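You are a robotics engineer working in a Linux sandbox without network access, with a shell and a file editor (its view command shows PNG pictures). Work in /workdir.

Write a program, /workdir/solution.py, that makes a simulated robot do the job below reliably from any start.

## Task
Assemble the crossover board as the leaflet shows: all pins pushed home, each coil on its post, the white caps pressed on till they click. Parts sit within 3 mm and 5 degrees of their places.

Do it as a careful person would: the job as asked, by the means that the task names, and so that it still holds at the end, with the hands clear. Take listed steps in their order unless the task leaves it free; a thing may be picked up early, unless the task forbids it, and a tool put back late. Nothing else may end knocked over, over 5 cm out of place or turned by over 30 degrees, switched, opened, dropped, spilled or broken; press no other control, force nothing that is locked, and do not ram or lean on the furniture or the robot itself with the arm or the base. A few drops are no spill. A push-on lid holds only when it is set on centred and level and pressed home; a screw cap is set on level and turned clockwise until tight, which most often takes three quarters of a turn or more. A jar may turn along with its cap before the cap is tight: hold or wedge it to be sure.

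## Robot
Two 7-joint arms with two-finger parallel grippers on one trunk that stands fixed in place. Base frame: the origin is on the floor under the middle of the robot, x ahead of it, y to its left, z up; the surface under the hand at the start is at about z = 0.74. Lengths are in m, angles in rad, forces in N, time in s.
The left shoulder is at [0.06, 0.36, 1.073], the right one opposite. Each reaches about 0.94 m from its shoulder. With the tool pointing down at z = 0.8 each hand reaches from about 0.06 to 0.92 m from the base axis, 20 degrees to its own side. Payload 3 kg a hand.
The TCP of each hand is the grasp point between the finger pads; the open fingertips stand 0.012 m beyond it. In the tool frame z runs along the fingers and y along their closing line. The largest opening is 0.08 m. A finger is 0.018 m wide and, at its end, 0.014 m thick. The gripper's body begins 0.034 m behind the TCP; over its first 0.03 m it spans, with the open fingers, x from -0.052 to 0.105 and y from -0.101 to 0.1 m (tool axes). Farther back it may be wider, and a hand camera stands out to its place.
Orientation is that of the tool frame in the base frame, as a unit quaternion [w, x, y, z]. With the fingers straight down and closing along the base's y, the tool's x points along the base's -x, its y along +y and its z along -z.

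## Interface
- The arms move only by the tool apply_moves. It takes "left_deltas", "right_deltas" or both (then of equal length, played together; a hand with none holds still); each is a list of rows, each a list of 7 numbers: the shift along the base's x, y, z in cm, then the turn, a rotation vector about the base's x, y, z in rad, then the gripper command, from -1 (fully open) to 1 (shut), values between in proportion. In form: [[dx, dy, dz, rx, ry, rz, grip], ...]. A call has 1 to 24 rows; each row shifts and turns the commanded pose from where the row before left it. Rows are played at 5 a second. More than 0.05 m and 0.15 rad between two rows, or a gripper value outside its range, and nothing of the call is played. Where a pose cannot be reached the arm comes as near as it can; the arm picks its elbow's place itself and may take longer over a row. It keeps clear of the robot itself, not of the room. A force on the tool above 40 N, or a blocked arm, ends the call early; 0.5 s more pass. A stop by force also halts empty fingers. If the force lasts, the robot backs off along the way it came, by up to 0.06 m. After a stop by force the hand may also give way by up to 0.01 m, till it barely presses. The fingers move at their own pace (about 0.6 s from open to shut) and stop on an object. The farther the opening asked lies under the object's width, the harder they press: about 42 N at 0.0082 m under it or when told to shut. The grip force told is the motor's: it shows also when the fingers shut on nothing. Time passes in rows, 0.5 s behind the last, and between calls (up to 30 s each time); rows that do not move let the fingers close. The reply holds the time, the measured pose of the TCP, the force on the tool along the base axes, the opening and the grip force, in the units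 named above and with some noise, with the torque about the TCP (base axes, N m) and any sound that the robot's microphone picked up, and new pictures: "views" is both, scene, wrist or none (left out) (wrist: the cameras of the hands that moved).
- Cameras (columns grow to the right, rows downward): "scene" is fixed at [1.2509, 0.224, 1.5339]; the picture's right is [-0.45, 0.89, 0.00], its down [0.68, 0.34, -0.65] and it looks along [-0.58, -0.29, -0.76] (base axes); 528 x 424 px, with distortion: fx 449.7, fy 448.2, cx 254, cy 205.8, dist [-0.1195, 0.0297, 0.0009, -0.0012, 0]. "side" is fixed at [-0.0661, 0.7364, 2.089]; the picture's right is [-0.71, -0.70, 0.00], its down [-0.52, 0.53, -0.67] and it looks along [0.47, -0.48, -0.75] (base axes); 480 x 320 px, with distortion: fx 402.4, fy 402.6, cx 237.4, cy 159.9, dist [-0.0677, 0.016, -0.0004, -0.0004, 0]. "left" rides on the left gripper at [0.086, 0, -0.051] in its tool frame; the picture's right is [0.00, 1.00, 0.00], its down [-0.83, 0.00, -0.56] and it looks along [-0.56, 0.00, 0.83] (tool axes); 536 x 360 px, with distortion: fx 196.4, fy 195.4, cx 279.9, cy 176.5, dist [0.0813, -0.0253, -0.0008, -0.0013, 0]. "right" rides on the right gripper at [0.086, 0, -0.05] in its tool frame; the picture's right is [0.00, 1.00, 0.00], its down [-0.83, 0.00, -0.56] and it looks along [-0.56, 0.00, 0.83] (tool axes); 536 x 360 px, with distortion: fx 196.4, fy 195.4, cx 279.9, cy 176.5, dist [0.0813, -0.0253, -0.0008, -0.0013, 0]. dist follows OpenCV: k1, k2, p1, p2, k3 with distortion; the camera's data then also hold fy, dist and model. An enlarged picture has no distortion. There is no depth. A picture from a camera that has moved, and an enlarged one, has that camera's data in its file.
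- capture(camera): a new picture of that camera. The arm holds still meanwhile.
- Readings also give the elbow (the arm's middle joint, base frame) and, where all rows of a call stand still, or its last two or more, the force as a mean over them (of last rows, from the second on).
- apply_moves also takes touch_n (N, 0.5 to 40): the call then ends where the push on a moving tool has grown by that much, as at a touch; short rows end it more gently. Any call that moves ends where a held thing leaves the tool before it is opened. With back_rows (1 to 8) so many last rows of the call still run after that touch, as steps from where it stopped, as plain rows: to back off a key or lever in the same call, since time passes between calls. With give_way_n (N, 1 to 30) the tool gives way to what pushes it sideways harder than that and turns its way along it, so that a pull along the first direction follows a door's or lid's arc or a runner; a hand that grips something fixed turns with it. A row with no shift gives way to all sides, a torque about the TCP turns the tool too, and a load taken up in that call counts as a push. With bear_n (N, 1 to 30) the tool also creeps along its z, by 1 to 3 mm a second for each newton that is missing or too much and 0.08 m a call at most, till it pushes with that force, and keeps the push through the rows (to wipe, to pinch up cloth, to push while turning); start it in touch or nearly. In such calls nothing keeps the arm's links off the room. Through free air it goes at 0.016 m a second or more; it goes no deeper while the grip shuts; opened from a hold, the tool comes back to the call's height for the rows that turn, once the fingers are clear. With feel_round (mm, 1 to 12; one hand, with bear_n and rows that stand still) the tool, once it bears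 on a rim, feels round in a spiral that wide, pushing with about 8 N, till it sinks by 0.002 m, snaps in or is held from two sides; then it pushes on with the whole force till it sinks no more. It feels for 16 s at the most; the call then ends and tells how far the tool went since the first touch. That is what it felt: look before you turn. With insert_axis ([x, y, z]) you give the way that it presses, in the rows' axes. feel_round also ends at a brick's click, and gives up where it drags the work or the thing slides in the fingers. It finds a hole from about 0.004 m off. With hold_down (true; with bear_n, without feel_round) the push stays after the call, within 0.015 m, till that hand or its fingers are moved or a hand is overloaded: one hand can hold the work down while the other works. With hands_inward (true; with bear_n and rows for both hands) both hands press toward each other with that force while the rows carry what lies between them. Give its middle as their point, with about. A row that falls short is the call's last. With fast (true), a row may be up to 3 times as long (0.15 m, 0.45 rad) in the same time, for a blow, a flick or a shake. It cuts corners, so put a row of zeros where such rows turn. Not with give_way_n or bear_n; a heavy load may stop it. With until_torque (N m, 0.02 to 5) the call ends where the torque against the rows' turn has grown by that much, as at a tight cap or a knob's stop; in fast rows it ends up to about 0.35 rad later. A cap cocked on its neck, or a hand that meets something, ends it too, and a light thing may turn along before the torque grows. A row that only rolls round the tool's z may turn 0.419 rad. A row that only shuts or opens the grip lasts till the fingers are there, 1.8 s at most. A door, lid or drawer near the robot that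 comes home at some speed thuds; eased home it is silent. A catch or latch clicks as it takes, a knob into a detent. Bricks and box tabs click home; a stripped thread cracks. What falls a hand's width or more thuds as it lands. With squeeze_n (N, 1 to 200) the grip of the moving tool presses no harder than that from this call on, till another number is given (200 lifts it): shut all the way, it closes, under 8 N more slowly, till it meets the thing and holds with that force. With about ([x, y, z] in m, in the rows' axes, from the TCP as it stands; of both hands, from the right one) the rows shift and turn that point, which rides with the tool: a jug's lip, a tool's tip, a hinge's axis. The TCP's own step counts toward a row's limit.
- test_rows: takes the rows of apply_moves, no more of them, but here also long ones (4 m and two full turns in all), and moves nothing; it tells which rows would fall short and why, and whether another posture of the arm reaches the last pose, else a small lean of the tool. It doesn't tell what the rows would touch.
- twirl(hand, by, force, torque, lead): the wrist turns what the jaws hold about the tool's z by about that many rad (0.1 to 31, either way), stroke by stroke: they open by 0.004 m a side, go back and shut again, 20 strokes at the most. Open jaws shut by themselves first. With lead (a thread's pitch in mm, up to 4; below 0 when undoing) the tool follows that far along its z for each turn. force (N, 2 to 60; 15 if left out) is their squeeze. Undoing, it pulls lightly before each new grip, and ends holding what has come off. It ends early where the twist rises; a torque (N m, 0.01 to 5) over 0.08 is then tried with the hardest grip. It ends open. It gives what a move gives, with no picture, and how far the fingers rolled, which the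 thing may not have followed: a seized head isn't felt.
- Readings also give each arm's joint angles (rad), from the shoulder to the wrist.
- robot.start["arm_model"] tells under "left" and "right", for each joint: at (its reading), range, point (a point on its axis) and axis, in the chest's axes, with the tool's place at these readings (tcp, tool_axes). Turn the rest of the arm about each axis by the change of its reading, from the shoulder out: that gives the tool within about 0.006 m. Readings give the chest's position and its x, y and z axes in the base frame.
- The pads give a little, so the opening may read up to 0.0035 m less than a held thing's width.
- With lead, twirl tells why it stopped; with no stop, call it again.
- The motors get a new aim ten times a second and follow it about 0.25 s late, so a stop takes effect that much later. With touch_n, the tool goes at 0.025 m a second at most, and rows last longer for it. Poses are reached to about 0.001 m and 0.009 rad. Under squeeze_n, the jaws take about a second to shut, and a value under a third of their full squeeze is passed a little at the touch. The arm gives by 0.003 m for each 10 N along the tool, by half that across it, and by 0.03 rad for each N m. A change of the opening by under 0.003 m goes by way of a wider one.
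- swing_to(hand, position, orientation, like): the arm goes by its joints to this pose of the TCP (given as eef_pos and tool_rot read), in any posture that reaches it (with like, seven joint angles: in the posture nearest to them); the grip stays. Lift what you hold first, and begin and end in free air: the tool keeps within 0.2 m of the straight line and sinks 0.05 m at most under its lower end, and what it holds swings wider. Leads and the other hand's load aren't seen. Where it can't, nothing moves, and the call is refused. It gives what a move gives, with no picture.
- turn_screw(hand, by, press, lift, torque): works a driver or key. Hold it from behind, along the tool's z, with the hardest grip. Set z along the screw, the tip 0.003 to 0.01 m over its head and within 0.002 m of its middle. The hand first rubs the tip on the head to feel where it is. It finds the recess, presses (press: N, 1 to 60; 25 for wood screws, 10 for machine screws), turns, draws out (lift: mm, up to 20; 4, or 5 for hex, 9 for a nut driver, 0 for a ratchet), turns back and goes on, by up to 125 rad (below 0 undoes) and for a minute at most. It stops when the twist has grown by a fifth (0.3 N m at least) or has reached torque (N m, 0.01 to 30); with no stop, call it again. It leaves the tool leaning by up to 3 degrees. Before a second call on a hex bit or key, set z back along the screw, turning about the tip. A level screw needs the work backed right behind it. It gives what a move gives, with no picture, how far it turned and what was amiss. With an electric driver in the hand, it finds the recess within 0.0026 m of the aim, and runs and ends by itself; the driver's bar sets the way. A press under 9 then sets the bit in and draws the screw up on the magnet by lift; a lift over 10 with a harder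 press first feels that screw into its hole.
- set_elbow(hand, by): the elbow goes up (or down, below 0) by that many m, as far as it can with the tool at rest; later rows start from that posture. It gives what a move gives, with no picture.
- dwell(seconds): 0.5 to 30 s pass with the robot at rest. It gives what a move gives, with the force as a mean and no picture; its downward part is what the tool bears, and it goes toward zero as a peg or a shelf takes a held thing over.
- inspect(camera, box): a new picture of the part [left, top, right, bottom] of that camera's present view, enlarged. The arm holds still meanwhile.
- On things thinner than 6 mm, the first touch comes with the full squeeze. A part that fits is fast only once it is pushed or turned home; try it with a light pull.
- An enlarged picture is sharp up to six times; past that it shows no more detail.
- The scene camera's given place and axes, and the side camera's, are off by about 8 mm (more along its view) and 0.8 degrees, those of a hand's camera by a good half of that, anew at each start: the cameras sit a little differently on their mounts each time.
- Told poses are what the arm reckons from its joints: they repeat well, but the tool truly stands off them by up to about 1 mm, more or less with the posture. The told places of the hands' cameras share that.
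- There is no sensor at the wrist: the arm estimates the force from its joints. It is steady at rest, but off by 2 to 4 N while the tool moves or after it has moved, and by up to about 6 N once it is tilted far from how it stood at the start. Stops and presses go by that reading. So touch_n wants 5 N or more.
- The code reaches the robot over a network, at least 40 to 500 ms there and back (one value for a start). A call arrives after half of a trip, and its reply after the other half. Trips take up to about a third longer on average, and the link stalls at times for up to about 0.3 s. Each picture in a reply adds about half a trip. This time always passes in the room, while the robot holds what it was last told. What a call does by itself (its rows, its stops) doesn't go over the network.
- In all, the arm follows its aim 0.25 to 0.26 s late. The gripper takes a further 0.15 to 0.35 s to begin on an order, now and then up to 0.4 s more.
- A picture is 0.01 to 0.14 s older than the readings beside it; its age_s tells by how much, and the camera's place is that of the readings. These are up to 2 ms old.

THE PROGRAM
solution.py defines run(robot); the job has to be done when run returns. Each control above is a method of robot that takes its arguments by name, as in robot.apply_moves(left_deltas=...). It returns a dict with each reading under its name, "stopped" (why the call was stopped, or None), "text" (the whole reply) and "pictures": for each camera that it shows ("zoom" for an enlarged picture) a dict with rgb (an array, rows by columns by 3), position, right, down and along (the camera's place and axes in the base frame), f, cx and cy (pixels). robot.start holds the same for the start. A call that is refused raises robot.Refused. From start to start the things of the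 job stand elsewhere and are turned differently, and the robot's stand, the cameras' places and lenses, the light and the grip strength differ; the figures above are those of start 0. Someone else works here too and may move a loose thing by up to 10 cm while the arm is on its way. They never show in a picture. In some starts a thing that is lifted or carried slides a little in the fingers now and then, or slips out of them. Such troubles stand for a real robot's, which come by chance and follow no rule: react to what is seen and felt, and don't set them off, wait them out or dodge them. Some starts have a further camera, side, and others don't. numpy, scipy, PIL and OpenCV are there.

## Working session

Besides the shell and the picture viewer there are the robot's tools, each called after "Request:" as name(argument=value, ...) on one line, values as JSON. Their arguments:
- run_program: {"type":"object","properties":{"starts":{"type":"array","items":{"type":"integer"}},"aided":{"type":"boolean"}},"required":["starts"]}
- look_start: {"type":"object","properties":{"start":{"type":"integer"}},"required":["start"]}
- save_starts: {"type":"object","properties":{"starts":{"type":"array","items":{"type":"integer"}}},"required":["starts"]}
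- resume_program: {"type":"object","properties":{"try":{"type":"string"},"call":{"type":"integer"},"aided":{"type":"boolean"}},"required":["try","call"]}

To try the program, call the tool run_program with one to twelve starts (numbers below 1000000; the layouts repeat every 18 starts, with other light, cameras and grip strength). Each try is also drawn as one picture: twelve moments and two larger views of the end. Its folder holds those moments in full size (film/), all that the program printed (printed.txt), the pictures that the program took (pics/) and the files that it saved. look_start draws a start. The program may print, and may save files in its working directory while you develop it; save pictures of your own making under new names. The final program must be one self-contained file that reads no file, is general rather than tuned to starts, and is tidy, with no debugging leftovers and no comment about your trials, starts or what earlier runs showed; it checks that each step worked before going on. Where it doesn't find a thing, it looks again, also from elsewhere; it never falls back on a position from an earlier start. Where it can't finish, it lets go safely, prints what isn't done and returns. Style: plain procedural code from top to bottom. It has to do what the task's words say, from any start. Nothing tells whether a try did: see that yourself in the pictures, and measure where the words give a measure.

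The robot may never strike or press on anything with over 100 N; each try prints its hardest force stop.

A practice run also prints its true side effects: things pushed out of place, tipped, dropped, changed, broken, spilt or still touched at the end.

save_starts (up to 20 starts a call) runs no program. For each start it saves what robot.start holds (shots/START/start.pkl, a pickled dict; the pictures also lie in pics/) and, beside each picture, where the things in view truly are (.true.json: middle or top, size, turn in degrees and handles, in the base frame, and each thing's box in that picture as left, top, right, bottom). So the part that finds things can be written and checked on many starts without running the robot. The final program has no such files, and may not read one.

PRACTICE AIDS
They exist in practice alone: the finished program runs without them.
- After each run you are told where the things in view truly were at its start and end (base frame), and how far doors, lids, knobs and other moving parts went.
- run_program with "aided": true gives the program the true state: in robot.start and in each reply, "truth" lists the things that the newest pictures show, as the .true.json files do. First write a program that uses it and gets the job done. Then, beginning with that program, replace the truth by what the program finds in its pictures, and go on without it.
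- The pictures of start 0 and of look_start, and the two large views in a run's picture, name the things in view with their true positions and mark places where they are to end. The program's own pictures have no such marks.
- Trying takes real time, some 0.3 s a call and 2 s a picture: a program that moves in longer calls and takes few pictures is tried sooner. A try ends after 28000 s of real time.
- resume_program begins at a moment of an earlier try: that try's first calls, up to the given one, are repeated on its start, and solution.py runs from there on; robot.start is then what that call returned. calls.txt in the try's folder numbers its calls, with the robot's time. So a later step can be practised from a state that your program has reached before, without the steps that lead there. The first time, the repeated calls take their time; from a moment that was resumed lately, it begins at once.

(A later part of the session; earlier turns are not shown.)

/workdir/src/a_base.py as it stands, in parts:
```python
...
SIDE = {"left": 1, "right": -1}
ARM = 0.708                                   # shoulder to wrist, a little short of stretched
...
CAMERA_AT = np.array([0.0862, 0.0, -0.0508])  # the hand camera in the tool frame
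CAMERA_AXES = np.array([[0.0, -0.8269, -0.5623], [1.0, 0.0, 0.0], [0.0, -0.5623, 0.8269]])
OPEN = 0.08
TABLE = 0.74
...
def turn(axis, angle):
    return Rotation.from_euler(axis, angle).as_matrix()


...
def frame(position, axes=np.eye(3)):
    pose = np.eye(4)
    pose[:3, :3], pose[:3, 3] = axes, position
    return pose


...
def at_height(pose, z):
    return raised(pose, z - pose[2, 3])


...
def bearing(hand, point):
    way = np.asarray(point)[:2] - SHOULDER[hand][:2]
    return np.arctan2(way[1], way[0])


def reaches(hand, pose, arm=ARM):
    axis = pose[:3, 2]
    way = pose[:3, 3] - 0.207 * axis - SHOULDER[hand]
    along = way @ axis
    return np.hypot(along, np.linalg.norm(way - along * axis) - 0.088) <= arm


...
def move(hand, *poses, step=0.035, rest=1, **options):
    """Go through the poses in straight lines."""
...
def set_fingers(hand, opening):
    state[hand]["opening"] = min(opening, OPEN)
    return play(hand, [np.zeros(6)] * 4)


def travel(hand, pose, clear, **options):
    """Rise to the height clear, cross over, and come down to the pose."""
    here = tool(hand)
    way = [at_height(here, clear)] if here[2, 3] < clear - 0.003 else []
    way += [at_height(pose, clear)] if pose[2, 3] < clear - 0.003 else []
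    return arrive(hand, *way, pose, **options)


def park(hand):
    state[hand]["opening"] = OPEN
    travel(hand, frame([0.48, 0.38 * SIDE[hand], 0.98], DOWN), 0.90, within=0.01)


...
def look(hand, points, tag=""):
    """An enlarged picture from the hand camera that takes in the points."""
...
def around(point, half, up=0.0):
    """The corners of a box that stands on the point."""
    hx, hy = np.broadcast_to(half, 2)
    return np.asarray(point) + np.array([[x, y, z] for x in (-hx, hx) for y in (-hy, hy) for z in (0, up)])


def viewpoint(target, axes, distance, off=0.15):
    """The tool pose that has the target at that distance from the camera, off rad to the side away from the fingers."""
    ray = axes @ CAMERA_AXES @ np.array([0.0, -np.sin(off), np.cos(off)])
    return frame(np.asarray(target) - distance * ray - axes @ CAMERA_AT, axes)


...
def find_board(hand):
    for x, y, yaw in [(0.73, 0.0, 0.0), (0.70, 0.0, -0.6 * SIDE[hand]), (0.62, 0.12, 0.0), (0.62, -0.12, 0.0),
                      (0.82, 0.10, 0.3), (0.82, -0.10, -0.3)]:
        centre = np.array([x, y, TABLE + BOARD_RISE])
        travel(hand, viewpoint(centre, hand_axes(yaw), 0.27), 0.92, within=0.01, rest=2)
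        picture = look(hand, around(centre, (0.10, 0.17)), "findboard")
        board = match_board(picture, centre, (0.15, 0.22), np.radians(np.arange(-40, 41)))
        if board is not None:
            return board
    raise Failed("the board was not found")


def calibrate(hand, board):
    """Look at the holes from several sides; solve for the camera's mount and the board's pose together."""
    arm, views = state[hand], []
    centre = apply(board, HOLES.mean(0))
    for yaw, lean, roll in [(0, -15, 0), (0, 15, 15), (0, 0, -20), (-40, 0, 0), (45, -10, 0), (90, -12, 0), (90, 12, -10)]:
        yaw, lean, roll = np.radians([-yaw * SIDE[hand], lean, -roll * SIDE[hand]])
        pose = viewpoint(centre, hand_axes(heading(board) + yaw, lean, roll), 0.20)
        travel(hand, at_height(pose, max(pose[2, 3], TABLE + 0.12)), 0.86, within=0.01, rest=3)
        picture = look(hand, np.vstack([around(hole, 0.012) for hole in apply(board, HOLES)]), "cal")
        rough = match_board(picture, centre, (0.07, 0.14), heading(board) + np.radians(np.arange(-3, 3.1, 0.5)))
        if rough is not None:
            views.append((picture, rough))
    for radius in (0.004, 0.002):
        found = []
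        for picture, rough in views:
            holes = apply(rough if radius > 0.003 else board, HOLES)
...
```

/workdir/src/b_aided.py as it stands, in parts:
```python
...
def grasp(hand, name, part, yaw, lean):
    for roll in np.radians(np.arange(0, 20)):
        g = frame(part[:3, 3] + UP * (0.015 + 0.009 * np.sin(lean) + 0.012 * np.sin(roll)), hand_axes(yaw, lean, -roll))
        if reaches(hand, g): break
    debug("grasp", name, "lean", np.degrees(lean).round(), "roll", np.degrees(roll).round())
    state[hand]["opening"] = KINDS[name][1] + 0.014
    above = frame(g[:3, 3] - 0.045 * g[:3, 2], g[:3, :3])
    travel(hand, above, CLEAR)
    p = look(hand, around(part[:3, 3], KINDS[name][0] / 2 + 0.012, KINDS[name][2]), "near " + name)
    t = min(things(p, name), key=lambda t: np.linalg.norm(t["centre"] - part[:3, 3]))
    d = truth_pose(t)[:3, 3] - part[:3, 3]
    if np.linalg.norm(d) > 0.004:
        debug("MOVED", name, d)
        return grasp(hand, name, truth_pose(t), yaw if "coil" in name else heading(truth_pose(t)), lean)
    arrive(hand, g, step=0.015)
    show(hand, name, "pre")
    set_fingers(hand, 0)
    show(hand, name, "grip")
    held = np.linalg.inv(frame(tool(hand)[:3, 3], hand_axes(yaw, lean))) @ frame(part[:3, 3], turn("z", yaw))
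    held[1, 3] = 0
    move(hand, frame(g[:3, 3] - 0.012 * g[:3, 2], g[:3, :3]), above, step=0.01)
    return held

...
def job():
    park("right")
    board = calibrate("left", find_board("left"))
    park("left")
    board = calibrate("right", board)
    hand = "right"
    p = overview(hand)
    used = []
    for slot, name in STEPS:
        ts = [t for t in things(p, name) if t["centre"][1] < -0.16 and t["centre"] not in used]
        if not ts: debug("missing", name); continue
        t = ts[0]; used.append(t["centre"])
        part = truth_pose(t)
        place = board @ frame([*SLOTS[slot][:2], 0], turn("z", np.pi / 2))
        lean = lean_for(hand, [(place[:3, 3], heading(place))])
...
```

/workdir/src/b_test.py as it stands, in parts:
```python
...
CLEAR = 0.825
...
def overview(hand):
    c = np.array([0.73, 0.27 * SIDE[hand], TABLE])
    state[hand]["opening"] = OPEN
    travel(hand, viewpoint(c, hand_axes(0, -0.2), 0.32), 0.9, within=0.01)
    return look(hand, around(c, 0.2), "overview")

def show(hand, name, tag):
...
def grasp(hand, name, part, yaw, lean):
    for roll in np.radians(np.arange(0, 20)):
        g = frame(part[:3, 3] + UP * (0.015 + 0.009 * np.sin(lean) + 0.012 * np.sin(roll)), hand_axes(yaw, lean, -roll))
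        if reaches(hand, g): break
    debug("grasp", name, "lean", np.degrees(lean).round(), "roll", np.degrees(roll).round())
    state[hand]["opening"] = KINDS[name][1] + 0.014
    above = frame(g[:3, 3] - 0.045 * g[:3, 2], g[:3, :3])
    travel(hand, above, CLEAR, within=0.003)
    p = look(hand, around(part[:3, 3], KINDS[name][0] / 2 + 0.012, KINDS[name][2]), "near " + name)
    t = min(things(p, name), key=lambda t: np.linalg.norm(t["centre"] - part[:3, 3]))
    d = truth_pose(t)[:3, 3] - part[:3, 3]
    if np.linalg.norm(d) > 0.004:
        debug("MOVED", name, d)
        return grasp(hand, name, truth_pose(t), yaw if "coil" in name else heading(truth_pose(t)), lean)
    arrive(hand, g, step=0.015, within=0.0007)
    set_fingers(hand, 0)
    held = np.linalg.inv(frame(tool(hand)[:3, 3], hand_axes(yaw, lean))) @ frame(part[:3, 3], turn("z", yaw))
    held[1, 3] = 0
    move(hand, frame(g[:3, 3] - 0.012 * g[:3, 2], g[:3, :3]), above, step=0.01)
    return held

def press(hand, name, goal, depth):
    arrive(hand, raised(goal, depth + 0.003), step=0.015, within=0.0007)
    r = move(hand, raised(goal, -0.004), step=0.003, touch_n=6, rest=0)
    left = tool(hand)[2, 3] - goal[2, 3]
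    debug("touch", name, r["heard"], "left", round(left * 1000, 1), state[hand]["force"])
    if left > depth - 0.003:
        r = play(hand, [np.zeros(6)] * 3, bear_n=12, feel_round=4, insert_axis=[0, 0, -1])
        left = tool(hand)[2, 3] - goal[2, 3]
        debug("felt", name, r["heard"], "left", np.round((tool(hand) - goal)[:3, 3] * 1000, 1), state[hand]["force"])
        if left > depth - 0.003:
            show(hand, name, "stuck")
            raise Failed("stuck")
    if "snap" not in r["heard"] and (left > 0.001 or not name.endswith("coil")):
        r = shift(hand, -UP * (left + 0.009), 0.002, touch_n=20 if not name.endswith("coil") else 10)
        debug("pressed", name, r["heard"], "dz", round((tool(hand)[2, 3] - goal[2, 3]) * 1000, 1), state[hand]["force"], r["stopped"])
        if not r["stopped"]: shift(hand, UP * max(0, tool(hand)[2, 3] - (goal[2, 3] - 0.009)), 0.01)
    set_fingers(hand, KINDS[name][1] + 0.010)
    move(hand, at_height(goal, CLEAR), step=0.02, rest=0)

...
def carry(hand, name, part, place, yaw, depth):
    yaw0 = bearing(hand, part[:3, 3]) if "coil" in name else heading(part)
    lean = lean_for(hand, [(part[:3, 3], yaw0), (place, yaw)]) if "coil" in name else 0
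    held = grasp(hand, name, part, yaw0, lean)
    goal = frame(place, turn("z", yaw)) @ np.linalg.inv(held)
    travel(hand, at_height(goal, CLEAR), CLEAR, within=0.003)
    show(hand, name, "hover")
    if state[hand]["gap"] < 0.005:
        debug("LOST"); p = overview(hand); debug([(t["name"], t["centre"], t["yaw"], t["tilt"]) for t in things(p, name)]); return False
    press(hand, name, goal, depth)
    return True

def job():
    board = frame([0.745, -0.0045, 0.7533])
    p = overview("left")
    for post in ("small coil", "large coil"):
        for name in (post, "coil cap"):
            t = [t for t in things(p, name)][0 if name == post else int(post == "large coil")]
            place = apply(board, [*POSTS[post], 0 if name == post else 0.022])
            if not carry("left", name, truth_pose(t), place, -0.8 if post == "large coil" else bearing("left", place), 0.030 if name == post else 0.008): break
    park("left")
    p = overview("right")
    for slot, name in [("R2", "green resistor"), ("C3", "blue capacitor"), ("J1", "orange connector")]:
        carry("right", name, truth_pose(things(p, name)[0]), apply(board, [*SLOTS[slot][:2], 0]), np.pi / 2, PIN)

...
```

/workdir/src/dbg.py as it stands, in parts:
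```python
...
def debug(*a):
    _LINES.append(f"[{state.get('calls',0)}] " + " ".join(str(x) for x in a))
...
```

```bash
cd /workdir; sed -n '1,34p' runs/007_start3/trace.txt | cut -c1-330; grep -h 'MOVED' runs/007*/trace.txt
```

```text
   . 1 t=1.9 w=3 l [0.7254, 0.2706, 0.9831] F=[-2.3, 0.6, 1.0] gap=0.08 
   . 2 w=4 picture 0 overview
[2] grasp small coil lean 9.0 roll 0.0
   . 3 t=4.3 w=9 l [0.7004, 0.1934, 0.8007] F=[-1.1, 0.1, 0.1] gap=0.048 
   . 4 w=10 picture 1 near small coil
   . 5 t=5.9 w=13 l [0.7077, 0.1918, 0.7563] F=[-1.2, 0.3, 0.8] gap=0.048 
   . 6 t=6.7 w=15 l [0.7064, 0.1919, 0.7564] F=[-0.4, 0.8, 1.0] gap=0.048 
   . 7 t=8.5 w=18 l [0.7065, 0.1919, 0.7564] F=[-0.2, 0.7, 0.8] gap=0.0331 
   . 8 t=10.5 w=22 l [0.7004, 0.1938, 0.8001] F=[-2.2, 0.3, -1.7] gap=0.0331 
   . 9 t=13.1 w=27 l [0.7911, -0.0055, 0.8251] F=[-1.7, -1.3, -0.7] gap=0.0331 
   . 10 w=29 picture 2 hover small coil
[10] hover small coil [ 0.9  0.5 -5.1] -66.0 0 gap 0.0331
   . 11 t=14.4 w=31 l [0.7915, -0.0048, 0.8024] F=[-2.8, -0.3, 0.1] gap=0.0331 
   . 12 t=15.9 w=34 l [0.7916, -0.005, 0.7991] F=[-2.1, -0.9, -0.8] gap=0.0331 stopped in row 4 (left hand): the force on the tool changed by as much as was asked; the commanded pose now lies on the row's line, as far along as the tool got
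[12] touch small coil  left 29.4 [-2.1 -0.9 -0.8]
   . 13 t=23.2 w=52 l [0.79, -0.0049, 0.7695] F=[-2.5, -0.3, 1.6] gap=0.0326 the left tool went since the first touch: [-0.0019, 0.0003, 0.0] | stopped in row 3 (left hand): it sank and bears again, or is held from two sides; the commanded pose is now the measured one
[13] felt small coil  left [-1.6  0.2 -0.2] [-2.5 -0.3  1.6]
   . 14 t=25.1 w=55 l [0.79, -0.0049, 0.7694] F=[-1.9, -0.3, 0.3] gap=0.0435 
   . 15 t=26.5 w=57 l [0.7914, -0.0053, 0.8252] F=[-3.5, 0.6, 0.4] gap=0.0435 
[15] grasp coil cap lean 8.0 roll 0.0
   . 16 t=29.1 w=61 l [0.7187, 0.2485, 0.8004] F=[-1.7, -0.8, -0.2] gap=0.0336 
   . 17 w=62 picture 3 near coil cap
   . 18 t=30.6 w=64 l [0.7232, 0.2463, 0.7565] F=[-0.9, -1.3, 0.1] gap=0.0336 
   . 19 t=31.4 w=65 l [0.724, 0.2478, 0.7563] F=[-0.7, -2.3, 0.5] gap=0.0336 
   . 20 t=32.2 w=66 l [0.7241, 0.2465, 0.7564] F=[-0.7, -0.9, 0.2] gap=0.0336 
   . 21 t=34.0 w=69 l [0.7241, 0.2465, 0.7563] F=[-0.6, -1.0, 0.2] gap=0.019 
   . 22 t=36.1 w=75 l [0.718, 0.2488, 0.8] F=[-1.5, -0.8, -1.5] gap=0.019 
   . 23 t=38.9 w=81 l [0.7924, -0.0066, 0.8254] F=[-2.5, 0.5, -0.2] gap=0.019 
   . 24 w=82 picture 4 hover coil cap
[24] hover coil cap [ 0.6  0.6 -9.4] -78.0 0 gap 0.019
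   . 25 t=40.3 w=86 l [0.7922, -0.0049, 0.8028] F=[-2.5, 1.5, 0.2] gap=0.019 
   . 26 t=41.8 w=89 l [0.7922, -0.0049, 0.7995] F=[-3.0, 1.4, 2.2] gap=0.019 stopped in row 4 (left hand): the force on the tool changed by as much as was asked; the commanded pose now lies on the row's line, as far along as the tool got
[26] touch coil cap  left 7.9 [-3.   1.4  2.2]
   . 27 t=44.4 w=100 l [0.7909, -0.005, 0.7917] F=[-0.4, -1.3, 1.7] gap=0.019 the left tool went since the first touch: [-0.0012, 0.0001, -0.0071] | heard: snap | stopped in row 3 (left hand): it sank and bears again, or is held from two sides; the commanded pose is now the measured one
```

```bash
cd /workdir/src; python3 - <<'EOF'
s=open('a_base.py').read()
s=s.replace('''def viewpoint(target, axes, distance, off=0.15):
    """The tool pose that has the target at that distance from the camera, off rad to the side away from the fingers."""
    ray = axes @ CAMERA_AXES @ np.array([0.0, -np.sin(off), np.cos(off)])
    return frame(np.asarray(target) - distance * ray - axes @ CAMERA_AT, axes)
''','''def viewpoint(hand, target, axes, distance, off=0.15):
    """A pose within reach that has the target in the camera's view, off rad to the side away from the fingers."""
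    ray = axes @ CAMERA_AXES @ np.array([0.0, -np.sin(off), np.cos(off)])
    pose = frame(np.asarray(target) - distance * ray - axes @ CAMERA_AT, axes)
    while not reaches(hand, pose, ARM - 0.005):
        pose[:3, 3] -= 0.004 * turn("z", bearing(hand, pose[:3, 3]))[:, 0]
    return pose
''')
s=s.replace("viewpoint(centre, ","viewpoint(hand, centre, ")
s=s.replace("[(0, -15, 0), (0, 15, 15), (0, 0, -20), (-40, 0, 0), (45, -10, 0), (90, -12, 0), (90, 12, -10)]","[(-30, -12, 0), (0, 15, 15), (0, 0, -20), (45, -12, 0), (90, -12, 0), (90, 12, -10)]")
s=s.replace("within=0.01, rest=3)","within=0.01, rest=1)").replace("0.92, within=0.01, rest=2)","0.86, within=0.01)")
open('a_base.py','w').write(s)
s=open('b_test.py').read()
s=s.replace("viewpoint(c, ","viewpoint(hand, c, ")
s=s.replace("    set_fingers(hand, 0)\n",'    show(hand, name, "pre")\n    set_fingers(hand, 0)\n')
s=s.replace("    return held\n",'    show(hand, name, "lift")\n    return held\n')
s=s.replace('''    board = frame([0.745, -0.0045, 0.7533])
''','''    park("right")
    board = calibrate("left", find_board("left"))
''')
s=s.replace('''    p = overview("right")
''','''    board = calibrate("right", board)
    p = overview("right")
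''')
s=s.replace('[("R2", "green resistor"), ("C3", "blue capacitor"), ("J1", "orange connector")]','[("R3", "white resistor"), ("R2", "green resistor"), ("C4", "yellow capacitor"), ("C3", "blue capacitor"), ("J1", "orange connector"), ("C1", "red capacitor")]')
s=s.replace('''    press(hand, name, goal, depth)
    return True''','''    look(hand, around(place, 0.033, 0.012 if name == "coil cap" else 0), "target " + name)
    try:
        press(hand, name, goal, depth)
    except Failed:
        debug("STUCK", name)
        move(hand, at_height(goal, CLEAR)); show(hand, name, "again")
        travel(hand, frame([0.59, 0.3 * SIDE[hand] + 0.14 * SIDE[hand], 0.775], goal[:3, :3]), CLEAR, within=0.01); set_fingers(hand, OPEN)
        return False
    return True''')
s=s.replace('''debug("LOST"); p = overview(hand);''','''debug("LOST", name); p = overview(hand); look(hand, around([0.73, 0.1 * SIDE[hand], TABLE], 0.3), "lost");''')
open('b_test.py','w').write(s)
EOF
cat a_base.py dbg.py b_test.py > ../solution.py; cd ..; python3 -c "import solution"
```

```text
(no output)
```

Request:
run_program(starts=[5,6,7,8,9,10,11,12,13,14], aided=true)

```text
start 5: the program ran to its end; ended at 334 s after 216 calls; force stops 1, the hardest at 40 N; side effects: xo c1 is still touched; picture: runs/008_start5/film.png
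truly, at the start (base frame, m): large coil middle [0.823, 0.217, 0.751], turned -122.0 degrees; small coil middle [0.771, 0.35, 0.751], turned -54.0 degrees; medium coil middle [0.696, 0.201, 0.751], turned -79.0 degrees; white resistor middle [0.722, -0.271, 0.76], turned -79.0 degrees; green resistor middle [0.786, -0.336, 0.76], turned -79.0 degrees; white resistor middle [0.737, -0.345, 0.76], turned -79.0 degrees; red capacitor middle [0.869, -0.241, 0.768], turned -79.0 degrees; yellow capacitor middle [0.771, -0.261, 0.765], turned -79.0 degrees; blue capacitor middle [0.884, -0.316, 0.769], turned -79.0 degrees; yellow capacitor middle [0.835, -0.326, 0.765], turned -79.0 degrees; orange connector middle [0.82, -0.251, 0.761], turned -79.0 degrees; coil cap middle [0.591, 0.147, 0.746], turned -97.0 degrees; coil cap middle [0.746, 0.287, 0.746], turned -117.0 degrees; coil cap middle [0.678, 0.364, 0.746], turned -113.0 degrees; crossover board middle [0.745, -0.005, 0.764], turned -90.0 degrees
truly, at the end (base frame, m): large coil middle [0.782, 0.085, 0.766], turned -157.0 degrees; small coil middle [0.783, -0.005, 0.766], turned -80.0 degrees; medium coil middle [0.696, 0.201, 0.751], turned -79.0 degrees; white resistor middle [0.727, -0.095, 0.762], turned -90.0 degrees; green resistor middle [0.727, -0.005, 0.762], turned -90.0 degrees; white resistor middle [0.742, -0.346, 0.76], turned -78.0 degrees; red capacitor middle [0.574, -0.44, 0.771], turned -90.0 degrees; yellow capacitor middle [0.681, -0.046, 0.768], turned -90.0 degrees; blue capacitor middle [0.613, -0.436, 0.751], turned -90.0 degrees; yellow capacitor middle [0.84, -0.325, 0.765], turned -78.0 degrees; orange connector middle [0.587, -0.441, 0.747], turned -89.0 degrees; coil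 cap middle [0.783, -0.005, 0.784], turned -110.0 degrees; coil cap middle [0.783, 0.085, 0.784], turned -156.0 degrees; coil cap middle [0.678, 0.364, 0.746], turned -113.0 degrees; kitting block middle [0.807, -0.293, 0.748], turned -78.0 degrees; pliers middle [1.014, -0.469, 0.748], turned -65.0 degrees

start 6: the program ran to its end; ended at 285 s after 202 calls; force stops 0; side effects: none; picture: runs/008_start6/film.png
truly, at the start (base frame, m): large coil middle [0.877, 0.2, 0.751], turned -65.0 degrees; small coil middle [0.581, 0.182, 0.751], turned -90.0 degrees; medium coil middle [0.696, 0.185, 0.751], turned -107.0 degrees; white resistor middle [0.587, -0.234, 0.76], turned -96.0 degrees; green resistor middle [0.629, -0.314, 0.76], turned -96.0 degrees; white resistor middle [0.579, -0.309, 0.76], turned -96.0 degrees; red capacitor middle [0.736, -0.248, 0.768], turned -96.0 degrees; yellow capacitor middle [0.637, -0.238, 0.765], turned -96.0 degrees; blue capacitor middle [0.729, -0.324, 0.769], turned -96.0 degrees; yellow capacitor middle [0.679, -0.319, 0.765], turned -96.0 degrees; orange connector middle [0.686, -0.243, 0.761], turned -96.0 degrees; coil cap middle [0.607, 0.083, 0.746], turned -93.0 degrees; coil cap middle [0.682, 0.3, 0.746], turned -96.0 degrees; coil cap middle [0.769, 0.303, 0.746], turned -117.0 degrees; kitting block middle [0.658, -0.279, 0.748], turned -96.0 degrees; crossover board middle [0.745, -0.005, 0.764], turned -90.0 degrees
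truly, at the end (base frame, m): large coil middle [0.792, 0.084, 0.764], turned -100.0 degrees; small coil middle [0.793, -0.005, 0.764], turned -99.0 degrees; medium coil middle [0.696, 0.185, 0.751], turned -107.0 degrees; white resistor middle [0.738, -0.095, 0.758], turned -90.0 degrees; green resistor middle [0.737, -0.006, 0.758], turned -90.0 degrees; white resistor middle [0.58, -0.309, 0.76], turned -96.0 degrees; red capacitor middle [0.691, 0.092, 0.766], turned -90.0 degrees; yellow capacitor middle [0.691, -0.047, 0.762], turned -90.0 degrees; blue capacitor middle [0.691, -0.003, 0.767], turned -90.0 degrees; yellow capacitor middle [0.679, -0.319, 0.765], turned -96.0 degrees; orange connector middle [0.692, -0.102, 0.759], turned -90.0 degrees; coil cap middle [0.792, -0.005, 0.782], turned -92.0 degrees; coil cap middle [0.792, 0.085, 0.782], turned -136.0 degrees; coil cap middle [0.769, 0.303, 0.746], turned -117.0 degrees; crossover board middle [0.745, -0.005, 0.764], turned -90.0 degrees; kitting block middle [0.658, -0.279, 0.748], turned -96.0 degrees

start 7: the program ran to its end; ended at 20 s after 13 calls; force stops 0; side effects: none; picture: runs/008_start7/film.png
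truly, at the start (base frame, m): large coil middle [0.853, 0.192, 0.751], turned -104.0 degrees; small coil middle [0.773, 0.322, 0.751], turned -86.0 degrees; medium coil middle [0.685, 0.216, 0.751], turned -93.0 degrees; white resistor middle [0.71, -0.277, 0.76], turned -67.0 degrees; green resistor middle [0.786, -0.328, 0.76], turned -67.0 degrees; white resistor middle [0.74, -0.347, 0.76], turned -67.0 degrees; red capacitor middle [0.848, -0.219, 0.768], turned -67.0 degrees; yellow capacitor middle [0.756, -0.258, 0.765], turned -67.0 degrees; blue capacitor middle [0.878, -0.289, 0.769], turned -67.0 degrees; yellow capacitor middle [0.832, -0.308, 0.765], turned -67.0 degrees; orange connector middle [0.802, -0.238, 0.761], turned -67.0 degrees; coil cap middle [0.591, 0.09, 0.746], turned -86.0 degrees; coil cap middle [0.624, 0.237, 0.746], turned -79.0 degrees; coil cap middle [0.75, 0.177, 0.746], turned -64.0 degrees; crossover board middle [0.745, -0.005, 0.764], turned -90.0 degrees; kitting block middle [0.794, -0.283, 0.748], turned -67.0 degrees
truly, at the end (base frame, m): large coil middle [0.853, 0.192, 0.751], turned -104.0 degrees; small coil middle [0.773, 0.322, 0.751], turned -86.0 degrees; medium coil middle [0.685, 0.216, 0.751], turned -93.0 degrees; white resistor middle [0.71, -0.277, 0.76], turned -67.0 degrees; green resistor middle [0.786, -0.328, 0.76], turned -67.0 degrees; white resistor middle [0.74, -0.347, 0.76], turned -67.0 degrees; red capacitor middle [0.848, -0.219, 0.768], turned -67.0 degrees; yellow capacitor middle [0.756, -0.258, 0.765], turned -67.0 degrees; blue capacitor middle [0.878, -0.289, 0.769], turned -67.0 degrees; yellow capacitor middle [0.832, -0.308, 0.765], turned -67.0 degrees; orange connector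 middle [0.802, -0.238, 0.761], turned -67.0 degrees; coil cap middle [0.591, 0.09, 0.746], turned -86.0 degrees; coil cap middle [0.624, 0.237, 0.746], turned -79.0 degrees; coil cap middle [0.75, 0.177, 0.746], turned -64.0 degrees; crossover board middle [0.745, -0.005, 0.764], turned -90.0 degrees; kitting block middle [0.794, -0.283, 0.748], turned -67.0 degrees

start 8: the program ran to its end; ended at 264 s after 211 calls; force stops 0; side effects: none; picture: runs/008_start8/film.png
truly, at the start (base frame, m): large coil middle [0.857, 0.233, 0.751], turned -99.0 degrees; small coil middle [0.709, 0.315, 0.751], turned -92.0 degrees; medium coil middle [0.739, 0.23, 0.751], turned -98.0 degrees; white resistor middle [0.625, -0.241, 0.76], turned -95.0 degrees; green resistor middle [0.668, -0.321, 0.76], turned -95.0 degrees; white resistor middle [0.618, -0.316, 0.76], turned -95.0 degrees; red capacitor middle [0.774, -0.254, 0.768], turned -95.0 degrees; yellow capacitor middle [0.675, -0.245, 0.765], turned -95.0 degrees; blue capacitor middle [0.768, -0.329, 0.769], turned -95.0 degrees; yellow capacitor middle [0.718, -0.325, 0.765], turned -95.0 degrees; orange connector middle [0.725, -0.249, 0.761], turned -95.0 degrees; coil cap middle [0.631, 0.186, 0.746], turned -77.0 degrees; coil cap middle [0.598, 0.138, 0.746], turned -90.0 degrees; coil cap middle [0.639, 0.233, 0.746], turned -98.0 degrees; kitting block middle [0.696, -0.285, 0.748], turned -95.0 degrees; crossover board middle [0.745, -0.005, 0.764], turned -90.0 degrees
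truly, at the end (base frame, m): large coil middle [0.793, 0.085, 0.764], turned -135.0 degrees; small coil middle [0.792, -0.005, 0.764], turned -116.0 degrees; medium coil middle [0.739, 0.23, 0.751], turned -98.0 degrees; white resistor middle [0.737, -0.095, 0.758], turned -90.0 degrees; green resistor middle [0.737, -0.005, 0.758], turned -90.0 degrees; white resistor middle [0.618, -0.316, 0.76], turned -95.0 degrees; red capacitor middle [0.691, 0.093, 0.766], turned -90.0 degrees; yellow capacitor middle [0.691, -0.046, 0.762], turned -90.0 degrees; blue capacitor middle [0.691, -0.002, 0.767], turned -90.0 degrees; yellow capacitor middle [0.718, -0.325, 0.765], turned -95.0 degrees; orange connector middle [0.69, -0.101, 0.759], turned -90.0 degrees; coil cap middle [0.792, -0.005, 0.782], turned -87.0 degrees; coil cap middle [0.792, 0.085, 0.782], turned -114.0 degrees; coil cap middle [0.639, 0.233, 0.746], turned -98.0 degrees; crossover board middle [0.745, -0.005, 0.764], turned -90.0 degrees; leaflet middle [0.964, -0.038, 0.873], turned -95.0 degrees

start 9: the program ran to its end; ended at 285 s after 198 calls; force stops 0; side effects: none; picture: runs/008_start9/film.png
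truly, at the start (base frame, m): large coil middle [0.813, 0.271, 0.751], turned -94.0 degrees; small coil middle [0.794, 0.341, 0.751], turned -82.0 degrees; medium coil middle [0.702, 0.24, 0.751], turned -108.0 degrees; white resistor middle [0.616, -0.215, 0.76], turned -90.0 degrees; green resistor middle [0.666, -0.291, 0.76], turned -90.0 degrees; white resistor middle [0.616, -0.291, 0.76], turned -90.0 degrees; red capacitor middle [0.766, -0.215, 0.768], turned -90.0 degrees; yellow capacitor middle [0.666, -0.215, 0.765], turned -90.0 degrees; blue capacitor middle [0.766, -0.291, 0.769], turned -90.0 degrees; yellow capacitor middle [0.716, -0.291, 0.765], turned -90.0 degrees; orange connector middle [0.716, -0.215, 0.761], turned -90.0 degrees; coil cap middle [0.606, 0.222, 0.746], turned -121.0 degrees; coil cap middle [0.723, 0.308, 0.746], turned -66.0 degrees; coil cap middle [0.555, 0.272, 0.746], turned -68.0 degrees; kitting block middle [0.691, -0.253, 0.748], turned -90.0 degrees; crossover board middle [0.745, -0.005, 0.764], turned -90.0 degrees
truly, at the end (base frame, m): large coil middle [0.791, 0.086, 0.764], turned -134.0 degrees; small coil middle [0.791, -0.004, 0.764], turned -107.0 degrees; medium coil middle [0.702, 0.24, 0.751], turned -108.0 degrees; white resistor middle [0.736, -0.094, 0.758], turned -90.0 degrees; green resistor middle [0.736, -0.004, 0.758], turned -90.0 degrees; white resistor middle [0.616, -0.291, 0.76], turned -90.0 degrees; red capacitor middle [0.69, 0.094, 0.765], turned -90.0 degrees; yellow capacitor middle [0.69, -0.045, 0.762], turned -90.0 degrees; blue capacitor middle [0.69, -0.001, 0.767], turned -90.0 degrees; yellow capacitor middle [0.716, -0.291, 0.765], turned -90.0 degrees; orange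 connector middle [0.69, -0.1, 0.758], turned -90.0 degrees; coil cap middle [0.791, -0.004, 0.782], turned -133.0 degrees; coil cap middle [0.791, 0.086, 0.782], turned -108.0 degrees; coil cap middle [0.555, 0.272, 0.746], turned -68.0 degrees; crossover board middle [0.744, -0.004, 0.764], turned -90.0 degrees; leaflet middle [1.021, 0.028, 0.873], turned -106.0 degrees

start 10: the program ran to its end; ended at 139 s after 97 calls; force stops 0; side effects: none; picture: runs/008_start10/film.png
truly, at the start (base frame, m): large coil middle [0.823, 0.254, 0.751], turned -66.0 degrees; small coil middle [0.785, 0.333, 0.751], turned -119.0 degrees; medium coil middle [0.745, 0.23, 0.751], turned -94.0 degrees; white resistor middle [0.609, -0.237, 0.76], turned -82.0 degrees; green resistor middle [0.67, -0.305, 0.76], turned -82.0 degrees; white resistor middle [0.62, -0.312, 0.76], turned -82.0 degrees; red capacitor middle [0.758, -0.216, 0.768], turned -82.0 degrees; yellow capacitor middle [0.659, -0.23, 0.765], turned -82.0 degrees; blue capacitor middle [0.769, -0.291, 0.769], turned -82.0 degrees; yellow capacitor middle [0.719, -0.298, 0.765], turned -82.0 degrees; orange connector middle [0.708, -0.223, 0.761], turned -82.0 degrees; coil cap middle [0.63, 0.165, 0.746], turned -88.0 degrees; coil cap middle [0.731, 0.296, 0.746], turned -76.0 degrees; coil cap middle [0.668, 0.354, 0.746], turned -55.0 degrees; kitting block middle [0.689, -0.264, 0.748], turned -82.0 degrees; crossover board middle [0.745, -0.005, 0.764], turned -90.0 degrees
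truly, at the end (base frame, m): large coil middle [0.793, 0.085, 0.764], turned -104.0 degrees; small coil middle [0.793, -0.005, 0.764], turned -143.0 degrees; medium coil middle [0.745, 0.23, 0.751], turned -94.0 degrees; white resistor middle [0.609, -0.237, 0.76], turned -82.0 degrees; green resistor middle [0.67, -0.305, 0.76], turned -82.0 degrees; white resistor middle [0.62, -0.312, 0.76], turned -82.0 degrees; red capacitor middle [0.758, -0.216, 0.768], turned -82.0 degrees; yellow capacitor middle [0.659, -0.23, 0.765], turned -82.0 degrees; blue capacitor middle [0.769, -0.291, 0.769], turned -82.0 degrees; yellow capacitor middle [0.719, -0.298, 0.765], turned -82.0 degrees; orange connector middle [0.708, -0.223, 0.761], turned -82.0 degrees; coil cap middle [0.792, -0.005, 0.782], turned -98.0 degrees; coil cap middle [0.792, 0.085, 0.782], turned -118.0 degrees; coil cap middle [0.668, 0.354, 0.746], turned -55.0 degrees; crossover board middle [0.745, -0.005, 0.764], turned -90.0 degrees; kitting block middle [0.689, -0.264, 0.748], turned -82.0 degrees

start 11: the program ran to its end; ended at 248 s after 204 calls; force stops 0; side effects: none; picture: runs/008_start11/film.png
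truly, at the start (base frame, m): large coil middle [0.833, 0.2, 0.751], turned -74.0 degrees; small coil middle [0.716, 0.286, 0.751], turned -94.0 degrees; medium coil middle [0.75, 0.212, 0.751], turned -84.0 degrees; white resistor middle [0.695, -0.269, 0.76], turned -78.0 degrees; green resistor middle [0.761, -0.332, 0.76], turned -78.0 degrees; white resistor middle [0.712, -0.343, 0.76], turned -78.0 degrees; red capacitor middle [0.842, -0.237, 0.768], turned -78.0 degrees; yellow capacitor middle [0.744, -0.258, 0.765], turned -78.0 degrees; blue capacitor middle [0.858, -0.311, 0.769], turned -78.0 degrees; yellow capacitor middle [0.809, -0.322, 0.765], turned -78.0 degrees; orange connector middle [0.793, -0.247, 0.761], turned -78.0 degrees; coil cap middle [0.583, 0.081, 0.746], turned -91.0 degrees; coil cap middle [0.677, 0.188, 0.746], turned -98.0 degrees; coil cap middle [0.76, 0.325, 0.746], turned -94.0 degrees; kitting block middle [0.777, -0.29, 0.748], turned -78.0 degrees; crossover board middle [0.745, -0.005, 0.764], turned -90.0 degrees
truly, at the end (base frame, m): large coil middle [0.791, 0.085, 0.764], turned -108.0 degrees; small coil middle [0.792, -0.005, 0.764], turned -113.0 degrees; medium coil middle [0.75, 0.212, 0.751], turned -84.0 degrees; white resistor middle [0.737, -0.095, 0.758], turned -90.0 degrees; green resistor middle [0.737, -0.005, 0.758], turned -90.0 degrees; white resistor middle [0.712, -0.343, 0.76], turned -77.0 degrees; red capacitor middle [0.691, 0.093, 0.766], turned -90.0 degrees; yellow capacitor middle [0.691, -0.047, 0.762], turned -90.0 degrees; blue capacitor middle [0.691, -0.002, 0.767], turned -90.0 degrees; yellow capacitor middle [0.81, -0.322, 0.765], turned -78.0 degrees; orange connector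 middle [0.691, -0.101, 0.759], turned -90.0 degrees; coil cap middle [0.792, -0.005, 0.782], turned -89.0 degrees; coil cap middle [0.792, 0.085, 0.782], turned -128.0 degrees; coil cap middle [0.76, 0.325, 0.746], turned -94.0 degrees; crossover board middle [0.745, -0.005, 0.764], turned -90.0 degrees; leaflet middle [1.058, -0.083, 0.873], turned -90.0 degrees

start 12: the program ran to its end; ended at 370 s after 210 calls; force stops 2, the hardest at 44 N; side effects: none; picture: runs/008_start12/film.png
truly, at the start (base frame, m): large coil middle [0.814, 0.265, 0.751], turned -125.0 degrees; small coil middle [0.689, 0.337, 0.751], turned -79.0 degrees; medium coil middle [0.709, 0.225, 0.751], turned -90.0 degrees; white resistor middle [0.654, -0.236, 0.76], turned -90.0 degrees; green resistor middle [0.704, -0.312, 0.76], turned -90.0 degrees; white resistor middle [0.654, -0.312, 0.76], turned -90.0 degrees; red capacitor middle [0.804, -0.236, 0.768], turned -90.0 degrees; yellow capacitor middle [0.704, -0.236, 0.765], turned -90.0 degrees; blue capacitor middle [0.804, -0.312, 0.769], turned -90.0 degrees; yellow capacitor middle [0.754, -0.312, 0.765], turned -90.0 degrees; orange connector middle [0.754, -0.236, 0.761], turned -90.0 degrees; coil cap middle [0.594, 0.104, 0.746], turned -86.0 degrees; coil cap middle [0.648, 0.26, 0.746], turned -92.0 degrees; coil cap middle [0.648, 0.187, 0.746], turned -118.0 degrees; kitting block middle [0.729, -0.274, 0.748], turned -90.0 degrees; crossover board middle [0.745, -0.005, 0.764], turned -90.0 degrees
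truly, at the end (base frame, m): large coil middle [0.792, 0.085, 0.764], turned -163.0 degrees; small coil middle [0.791, -0.005, 0.764], turned -103.0 degrees; medium coil middle [0.709, 0.225, 0.751], turned -90.0 degrees; white resistor middle [0.737, -0.096, 0.758], turned -90.0 degrees; green resistor middle [0.737, -0.006, 0.757], turned -90.0 degrees; white resistor middle [0.654, -0.312, 0.76], turned -90.0 degrees; red capacitor middle [0.611, -0.451, 0.751], turned -98.0 degrees; yellow capacitor middle [0.691, -0.046, 0.762], turned -90.0 degrees; blue capacitor middle [0.569, -0.459, 0.751], turned -94.0 degrees; yellow capacitor middle [0.754, -0.312, 0.765], turned -90.0 degrees; orange connector middle [0.691, -0.101, 0.759], turned -90.0 degrees; coil cap middle [0.792, -0.005, 0.782], turned -85.0 degrees; coil cap middle [0.792, 0.085, 0.782], turned -129.0 degrees; coil cap middle [0.648, 0.187, 0.746], turned -118.0 degrees; kitting block middle [0.729, -0.274, 0.748], turned -90.0 degrees; pliers middle [1.013, -0.469, 0.748], turned -65.0 degrees

start 13: the program ran to its end; ended at 20 s after 13 calls; force stops 0; side effects: none; picture: runs/008_start13/film.png
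truly, at the start (base frame, m): large coil middle [0.823, 0.251, 0.751], turned -89.0 degrees; small coil middle [0.741, 0.328, 0.751], turned -63.0 degrees; medium coil middle [0.613, 0.147, 0.751], turned -124.0 degrees; white resistor middle [0.699, -0.275, 0.76], turned -91.0 degrees; green resistor middle [0.748, -0.352, 0.76], turned -91.0 degrees; white resistor middle [0.698, -0.351, 0.76], turned -91.0 degrees; red capacitor middle [0.849, -0.277, 0.768], turned -91.0 degrees; yellow capacitor middle [0.749, -0.276, 0.765], turned -91.0 degrees; blue capacitor middle [0.848, -0.353, 0.769], turned -91.0 degrees; yellow capacitor middle [0.798, -0.352, 0.765], turned -91.0 degrees; orange connector middle [0.799, -0.276, 0.761], turned -91.0 degrees; coil cap middle [0.682, 0.177, 0.746], turned -69.0 degrees; coil cap middle [0.72, 0.23, 0.746], turned -95.0 degrees; coil cap middle [0.668, 0.247, 0.746], turned -85.0 degrees; kitting block middle [0.773, -0.314, 0.748], turned -91.0 degrees; crossover board middle [0.745, -0.005, 0.764], turned -90.0 degrees
truly, at the end (base frame, m): large coil middle [0.823, 0.251, 0.751], turned -89.0 degrees; small coil middle [0.741, 0.328, 0.751], turned -63.0 degrees; medium coil middle [0.613, 0.147, 0.751], turned -124.0 degrees; white resistor middle [0.699, -0.275, 0.76], turned -91.0 degrees; green resistor middle [0.748, -0.352, 0.76], turned -91.0 degrees; white resistor middle [0.698, -0.351, 0.76], turned -91.0 degrees; red capacitor middle [0.849, -0.277, 0.768], turned -91.0 degrees; yellow capacitor middle [0.749, -0.276, 0.765], turned -91.0 degrees; blue capacitor middle [0.848, -0.353, 0.769], turned -91.0 degrees; yellow capacitor middle [0.798, -0.352, 0.765], turned -91.0 degrees; orange connector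 middle [0.799, -0.276, 0.761], turned -91.0 degrees; coil cap middle [0.682, 0.177, 0.746], turned -69.0 degrees; coil cap middle [0.72, 0.23, 0.746], turned -95.0 degrees; coil cap middle [0.668, 0.247, 0.746], turned -85.0 degrees; crossover board middle [0.745, -0.005, 0.764], turned -90.0 degrees; kitting block middle [0.773, -0.314, 0.748], turned -91.0 degrees

start 14: the program ran to its end; ended at 23 s after 13 calls; force stops 0; side effects: none; picture: runs/008_start14/film.png
truly, at the start (base frame, m): large coil middle [0.838, 0.214, 0.751], turned -82.0 degrees; small coil middle [0.723, 0.283, 0.751], turned -81.0 degrees; medium coil middle [0.595, 0.135, 0.751], turned -91.0 degrees; white resistor middle [0.717, -0.213, 0.76], turned -112.0 degrees; green resistor middle [0.734, -0.302, 0.76], turned -112.0 degrees; white resistor middle [0.688, -0.283, 0.76], turned -112.0 degrees; red capacitor middle [0.856, -0.27, 0.768], turned -112.0 degrees; yellow capacitor middle [0.763, -0.232, 0.765], turned -112.0 degrees; blue capacitor middle [0.827, -0.34, 0.769], turned -112.0 degrees; yellow capacitor middle [0.781, -0.321, 0.765], turned -112.0 degrees; orange connector middle [0.809, -0.251, 0.761], turned -112.0 degrees; coil cap middle [0.626, 0.188, 0.746], turned -70.0 degrees; coil cap middle [0.609, 0.276, 0.746], turned -68.0 degrees; coil cap middle [0.671, 0.373, 0.746], turned -109.0 degrees; kitting block middle [0.772, -0.276, 0.748], turned -112.0 degrees; crossover board middle [0.745, -0.005, 0.764], turned -90.0 degrees
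truly, at the end (base frame, m): large coil middle [0.838, 0.214, 0.751], turned -82.0 degrees; small coil middle [0.723, 0.283, 0.751], turned -81.0 degrees; medium coil middle [0.595, 0.135, 0.751], turned -91.0 degrees; white resistor middle [0.717, -0.213, 0.76], turned -112.0 degrees; green resistor middle [0.734, -0.302, 0.76], turned -112.0 degrees; white resistor middle [0.688, -0.283, 0.76], turned -112.0 degrees; red capacitor middle [0.856, -0.27, 0.768], turned -112.0 degrees; yellow capacitor middle [0.763, -0.232, 0.765], turned -112.0 degrees; blue capacitor middle [0.827, -0.34, 0.769], turned -112.0 degrees; yellow capacitor middle [0.781, -0.321, 0.765], turned -112.0 degrees; orange connector middle [0.809, -0.251, 0.761], turned -112.0 degrees; coil cap middle [0.626, 0.188, 0.746], turned -70.0 degrees; coil cap middle [0.609, 0.276, 0.746], turned -68.0 degrees; coil cap middle [0.671, 0.373, 0.746], turned -109.0 degrees; crossover board middle [0.745, -0.005, 0.764], turned -90.0 degrees; kitting block middle [0.772, -0.276, 0.748], turned -112.0 degrees
```

```bash
cd /workdir; for d in $(ls -d runs/008*); do echo $d $(stat -c %y $d/solution.py $d/trace.txt | cut -c12-19); grep -E 'MOVED|LOST|STUCK|FAILED|left the|leaves|out of reach|thud' $d/trace.txt | cut -c1-250; done
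```

```text
runs/008_start10 16:35:42 16:39:14
[97] FAILED the right camera did not see enough of the board's holes
runs/008_start11 16:36:42 16:43:15
runs/008_start12 16:36:15 16:45:25
[166] STUCK blue capacitor
[206] STUCK red capacitor
runs/008_start13 16:36:15 16:36:44
[13] FAILED the board was not found
runs/008_start14 16:36:42 16:37:12
[13] FAILED the board was not found
runs/008_start5 16:36:10 16:46:51
[36] MOVED coil cap [-0.046 -0.034  0.   ]
[168] STUCK blue capacitor
[191] STUCK orange connector
[212] STUCK red capacitor
runs/008_start6 16:35:39 16:43:37
runs/008_start7 16:36:12 16:36:41
[13] FAILED the board was not found
runs/008_start8 16:35:42 16:43:12
[19] MOVED small coil [-0.02   0.074  0.   ]
runs/008_start9 16:35:42 16:43:23
```

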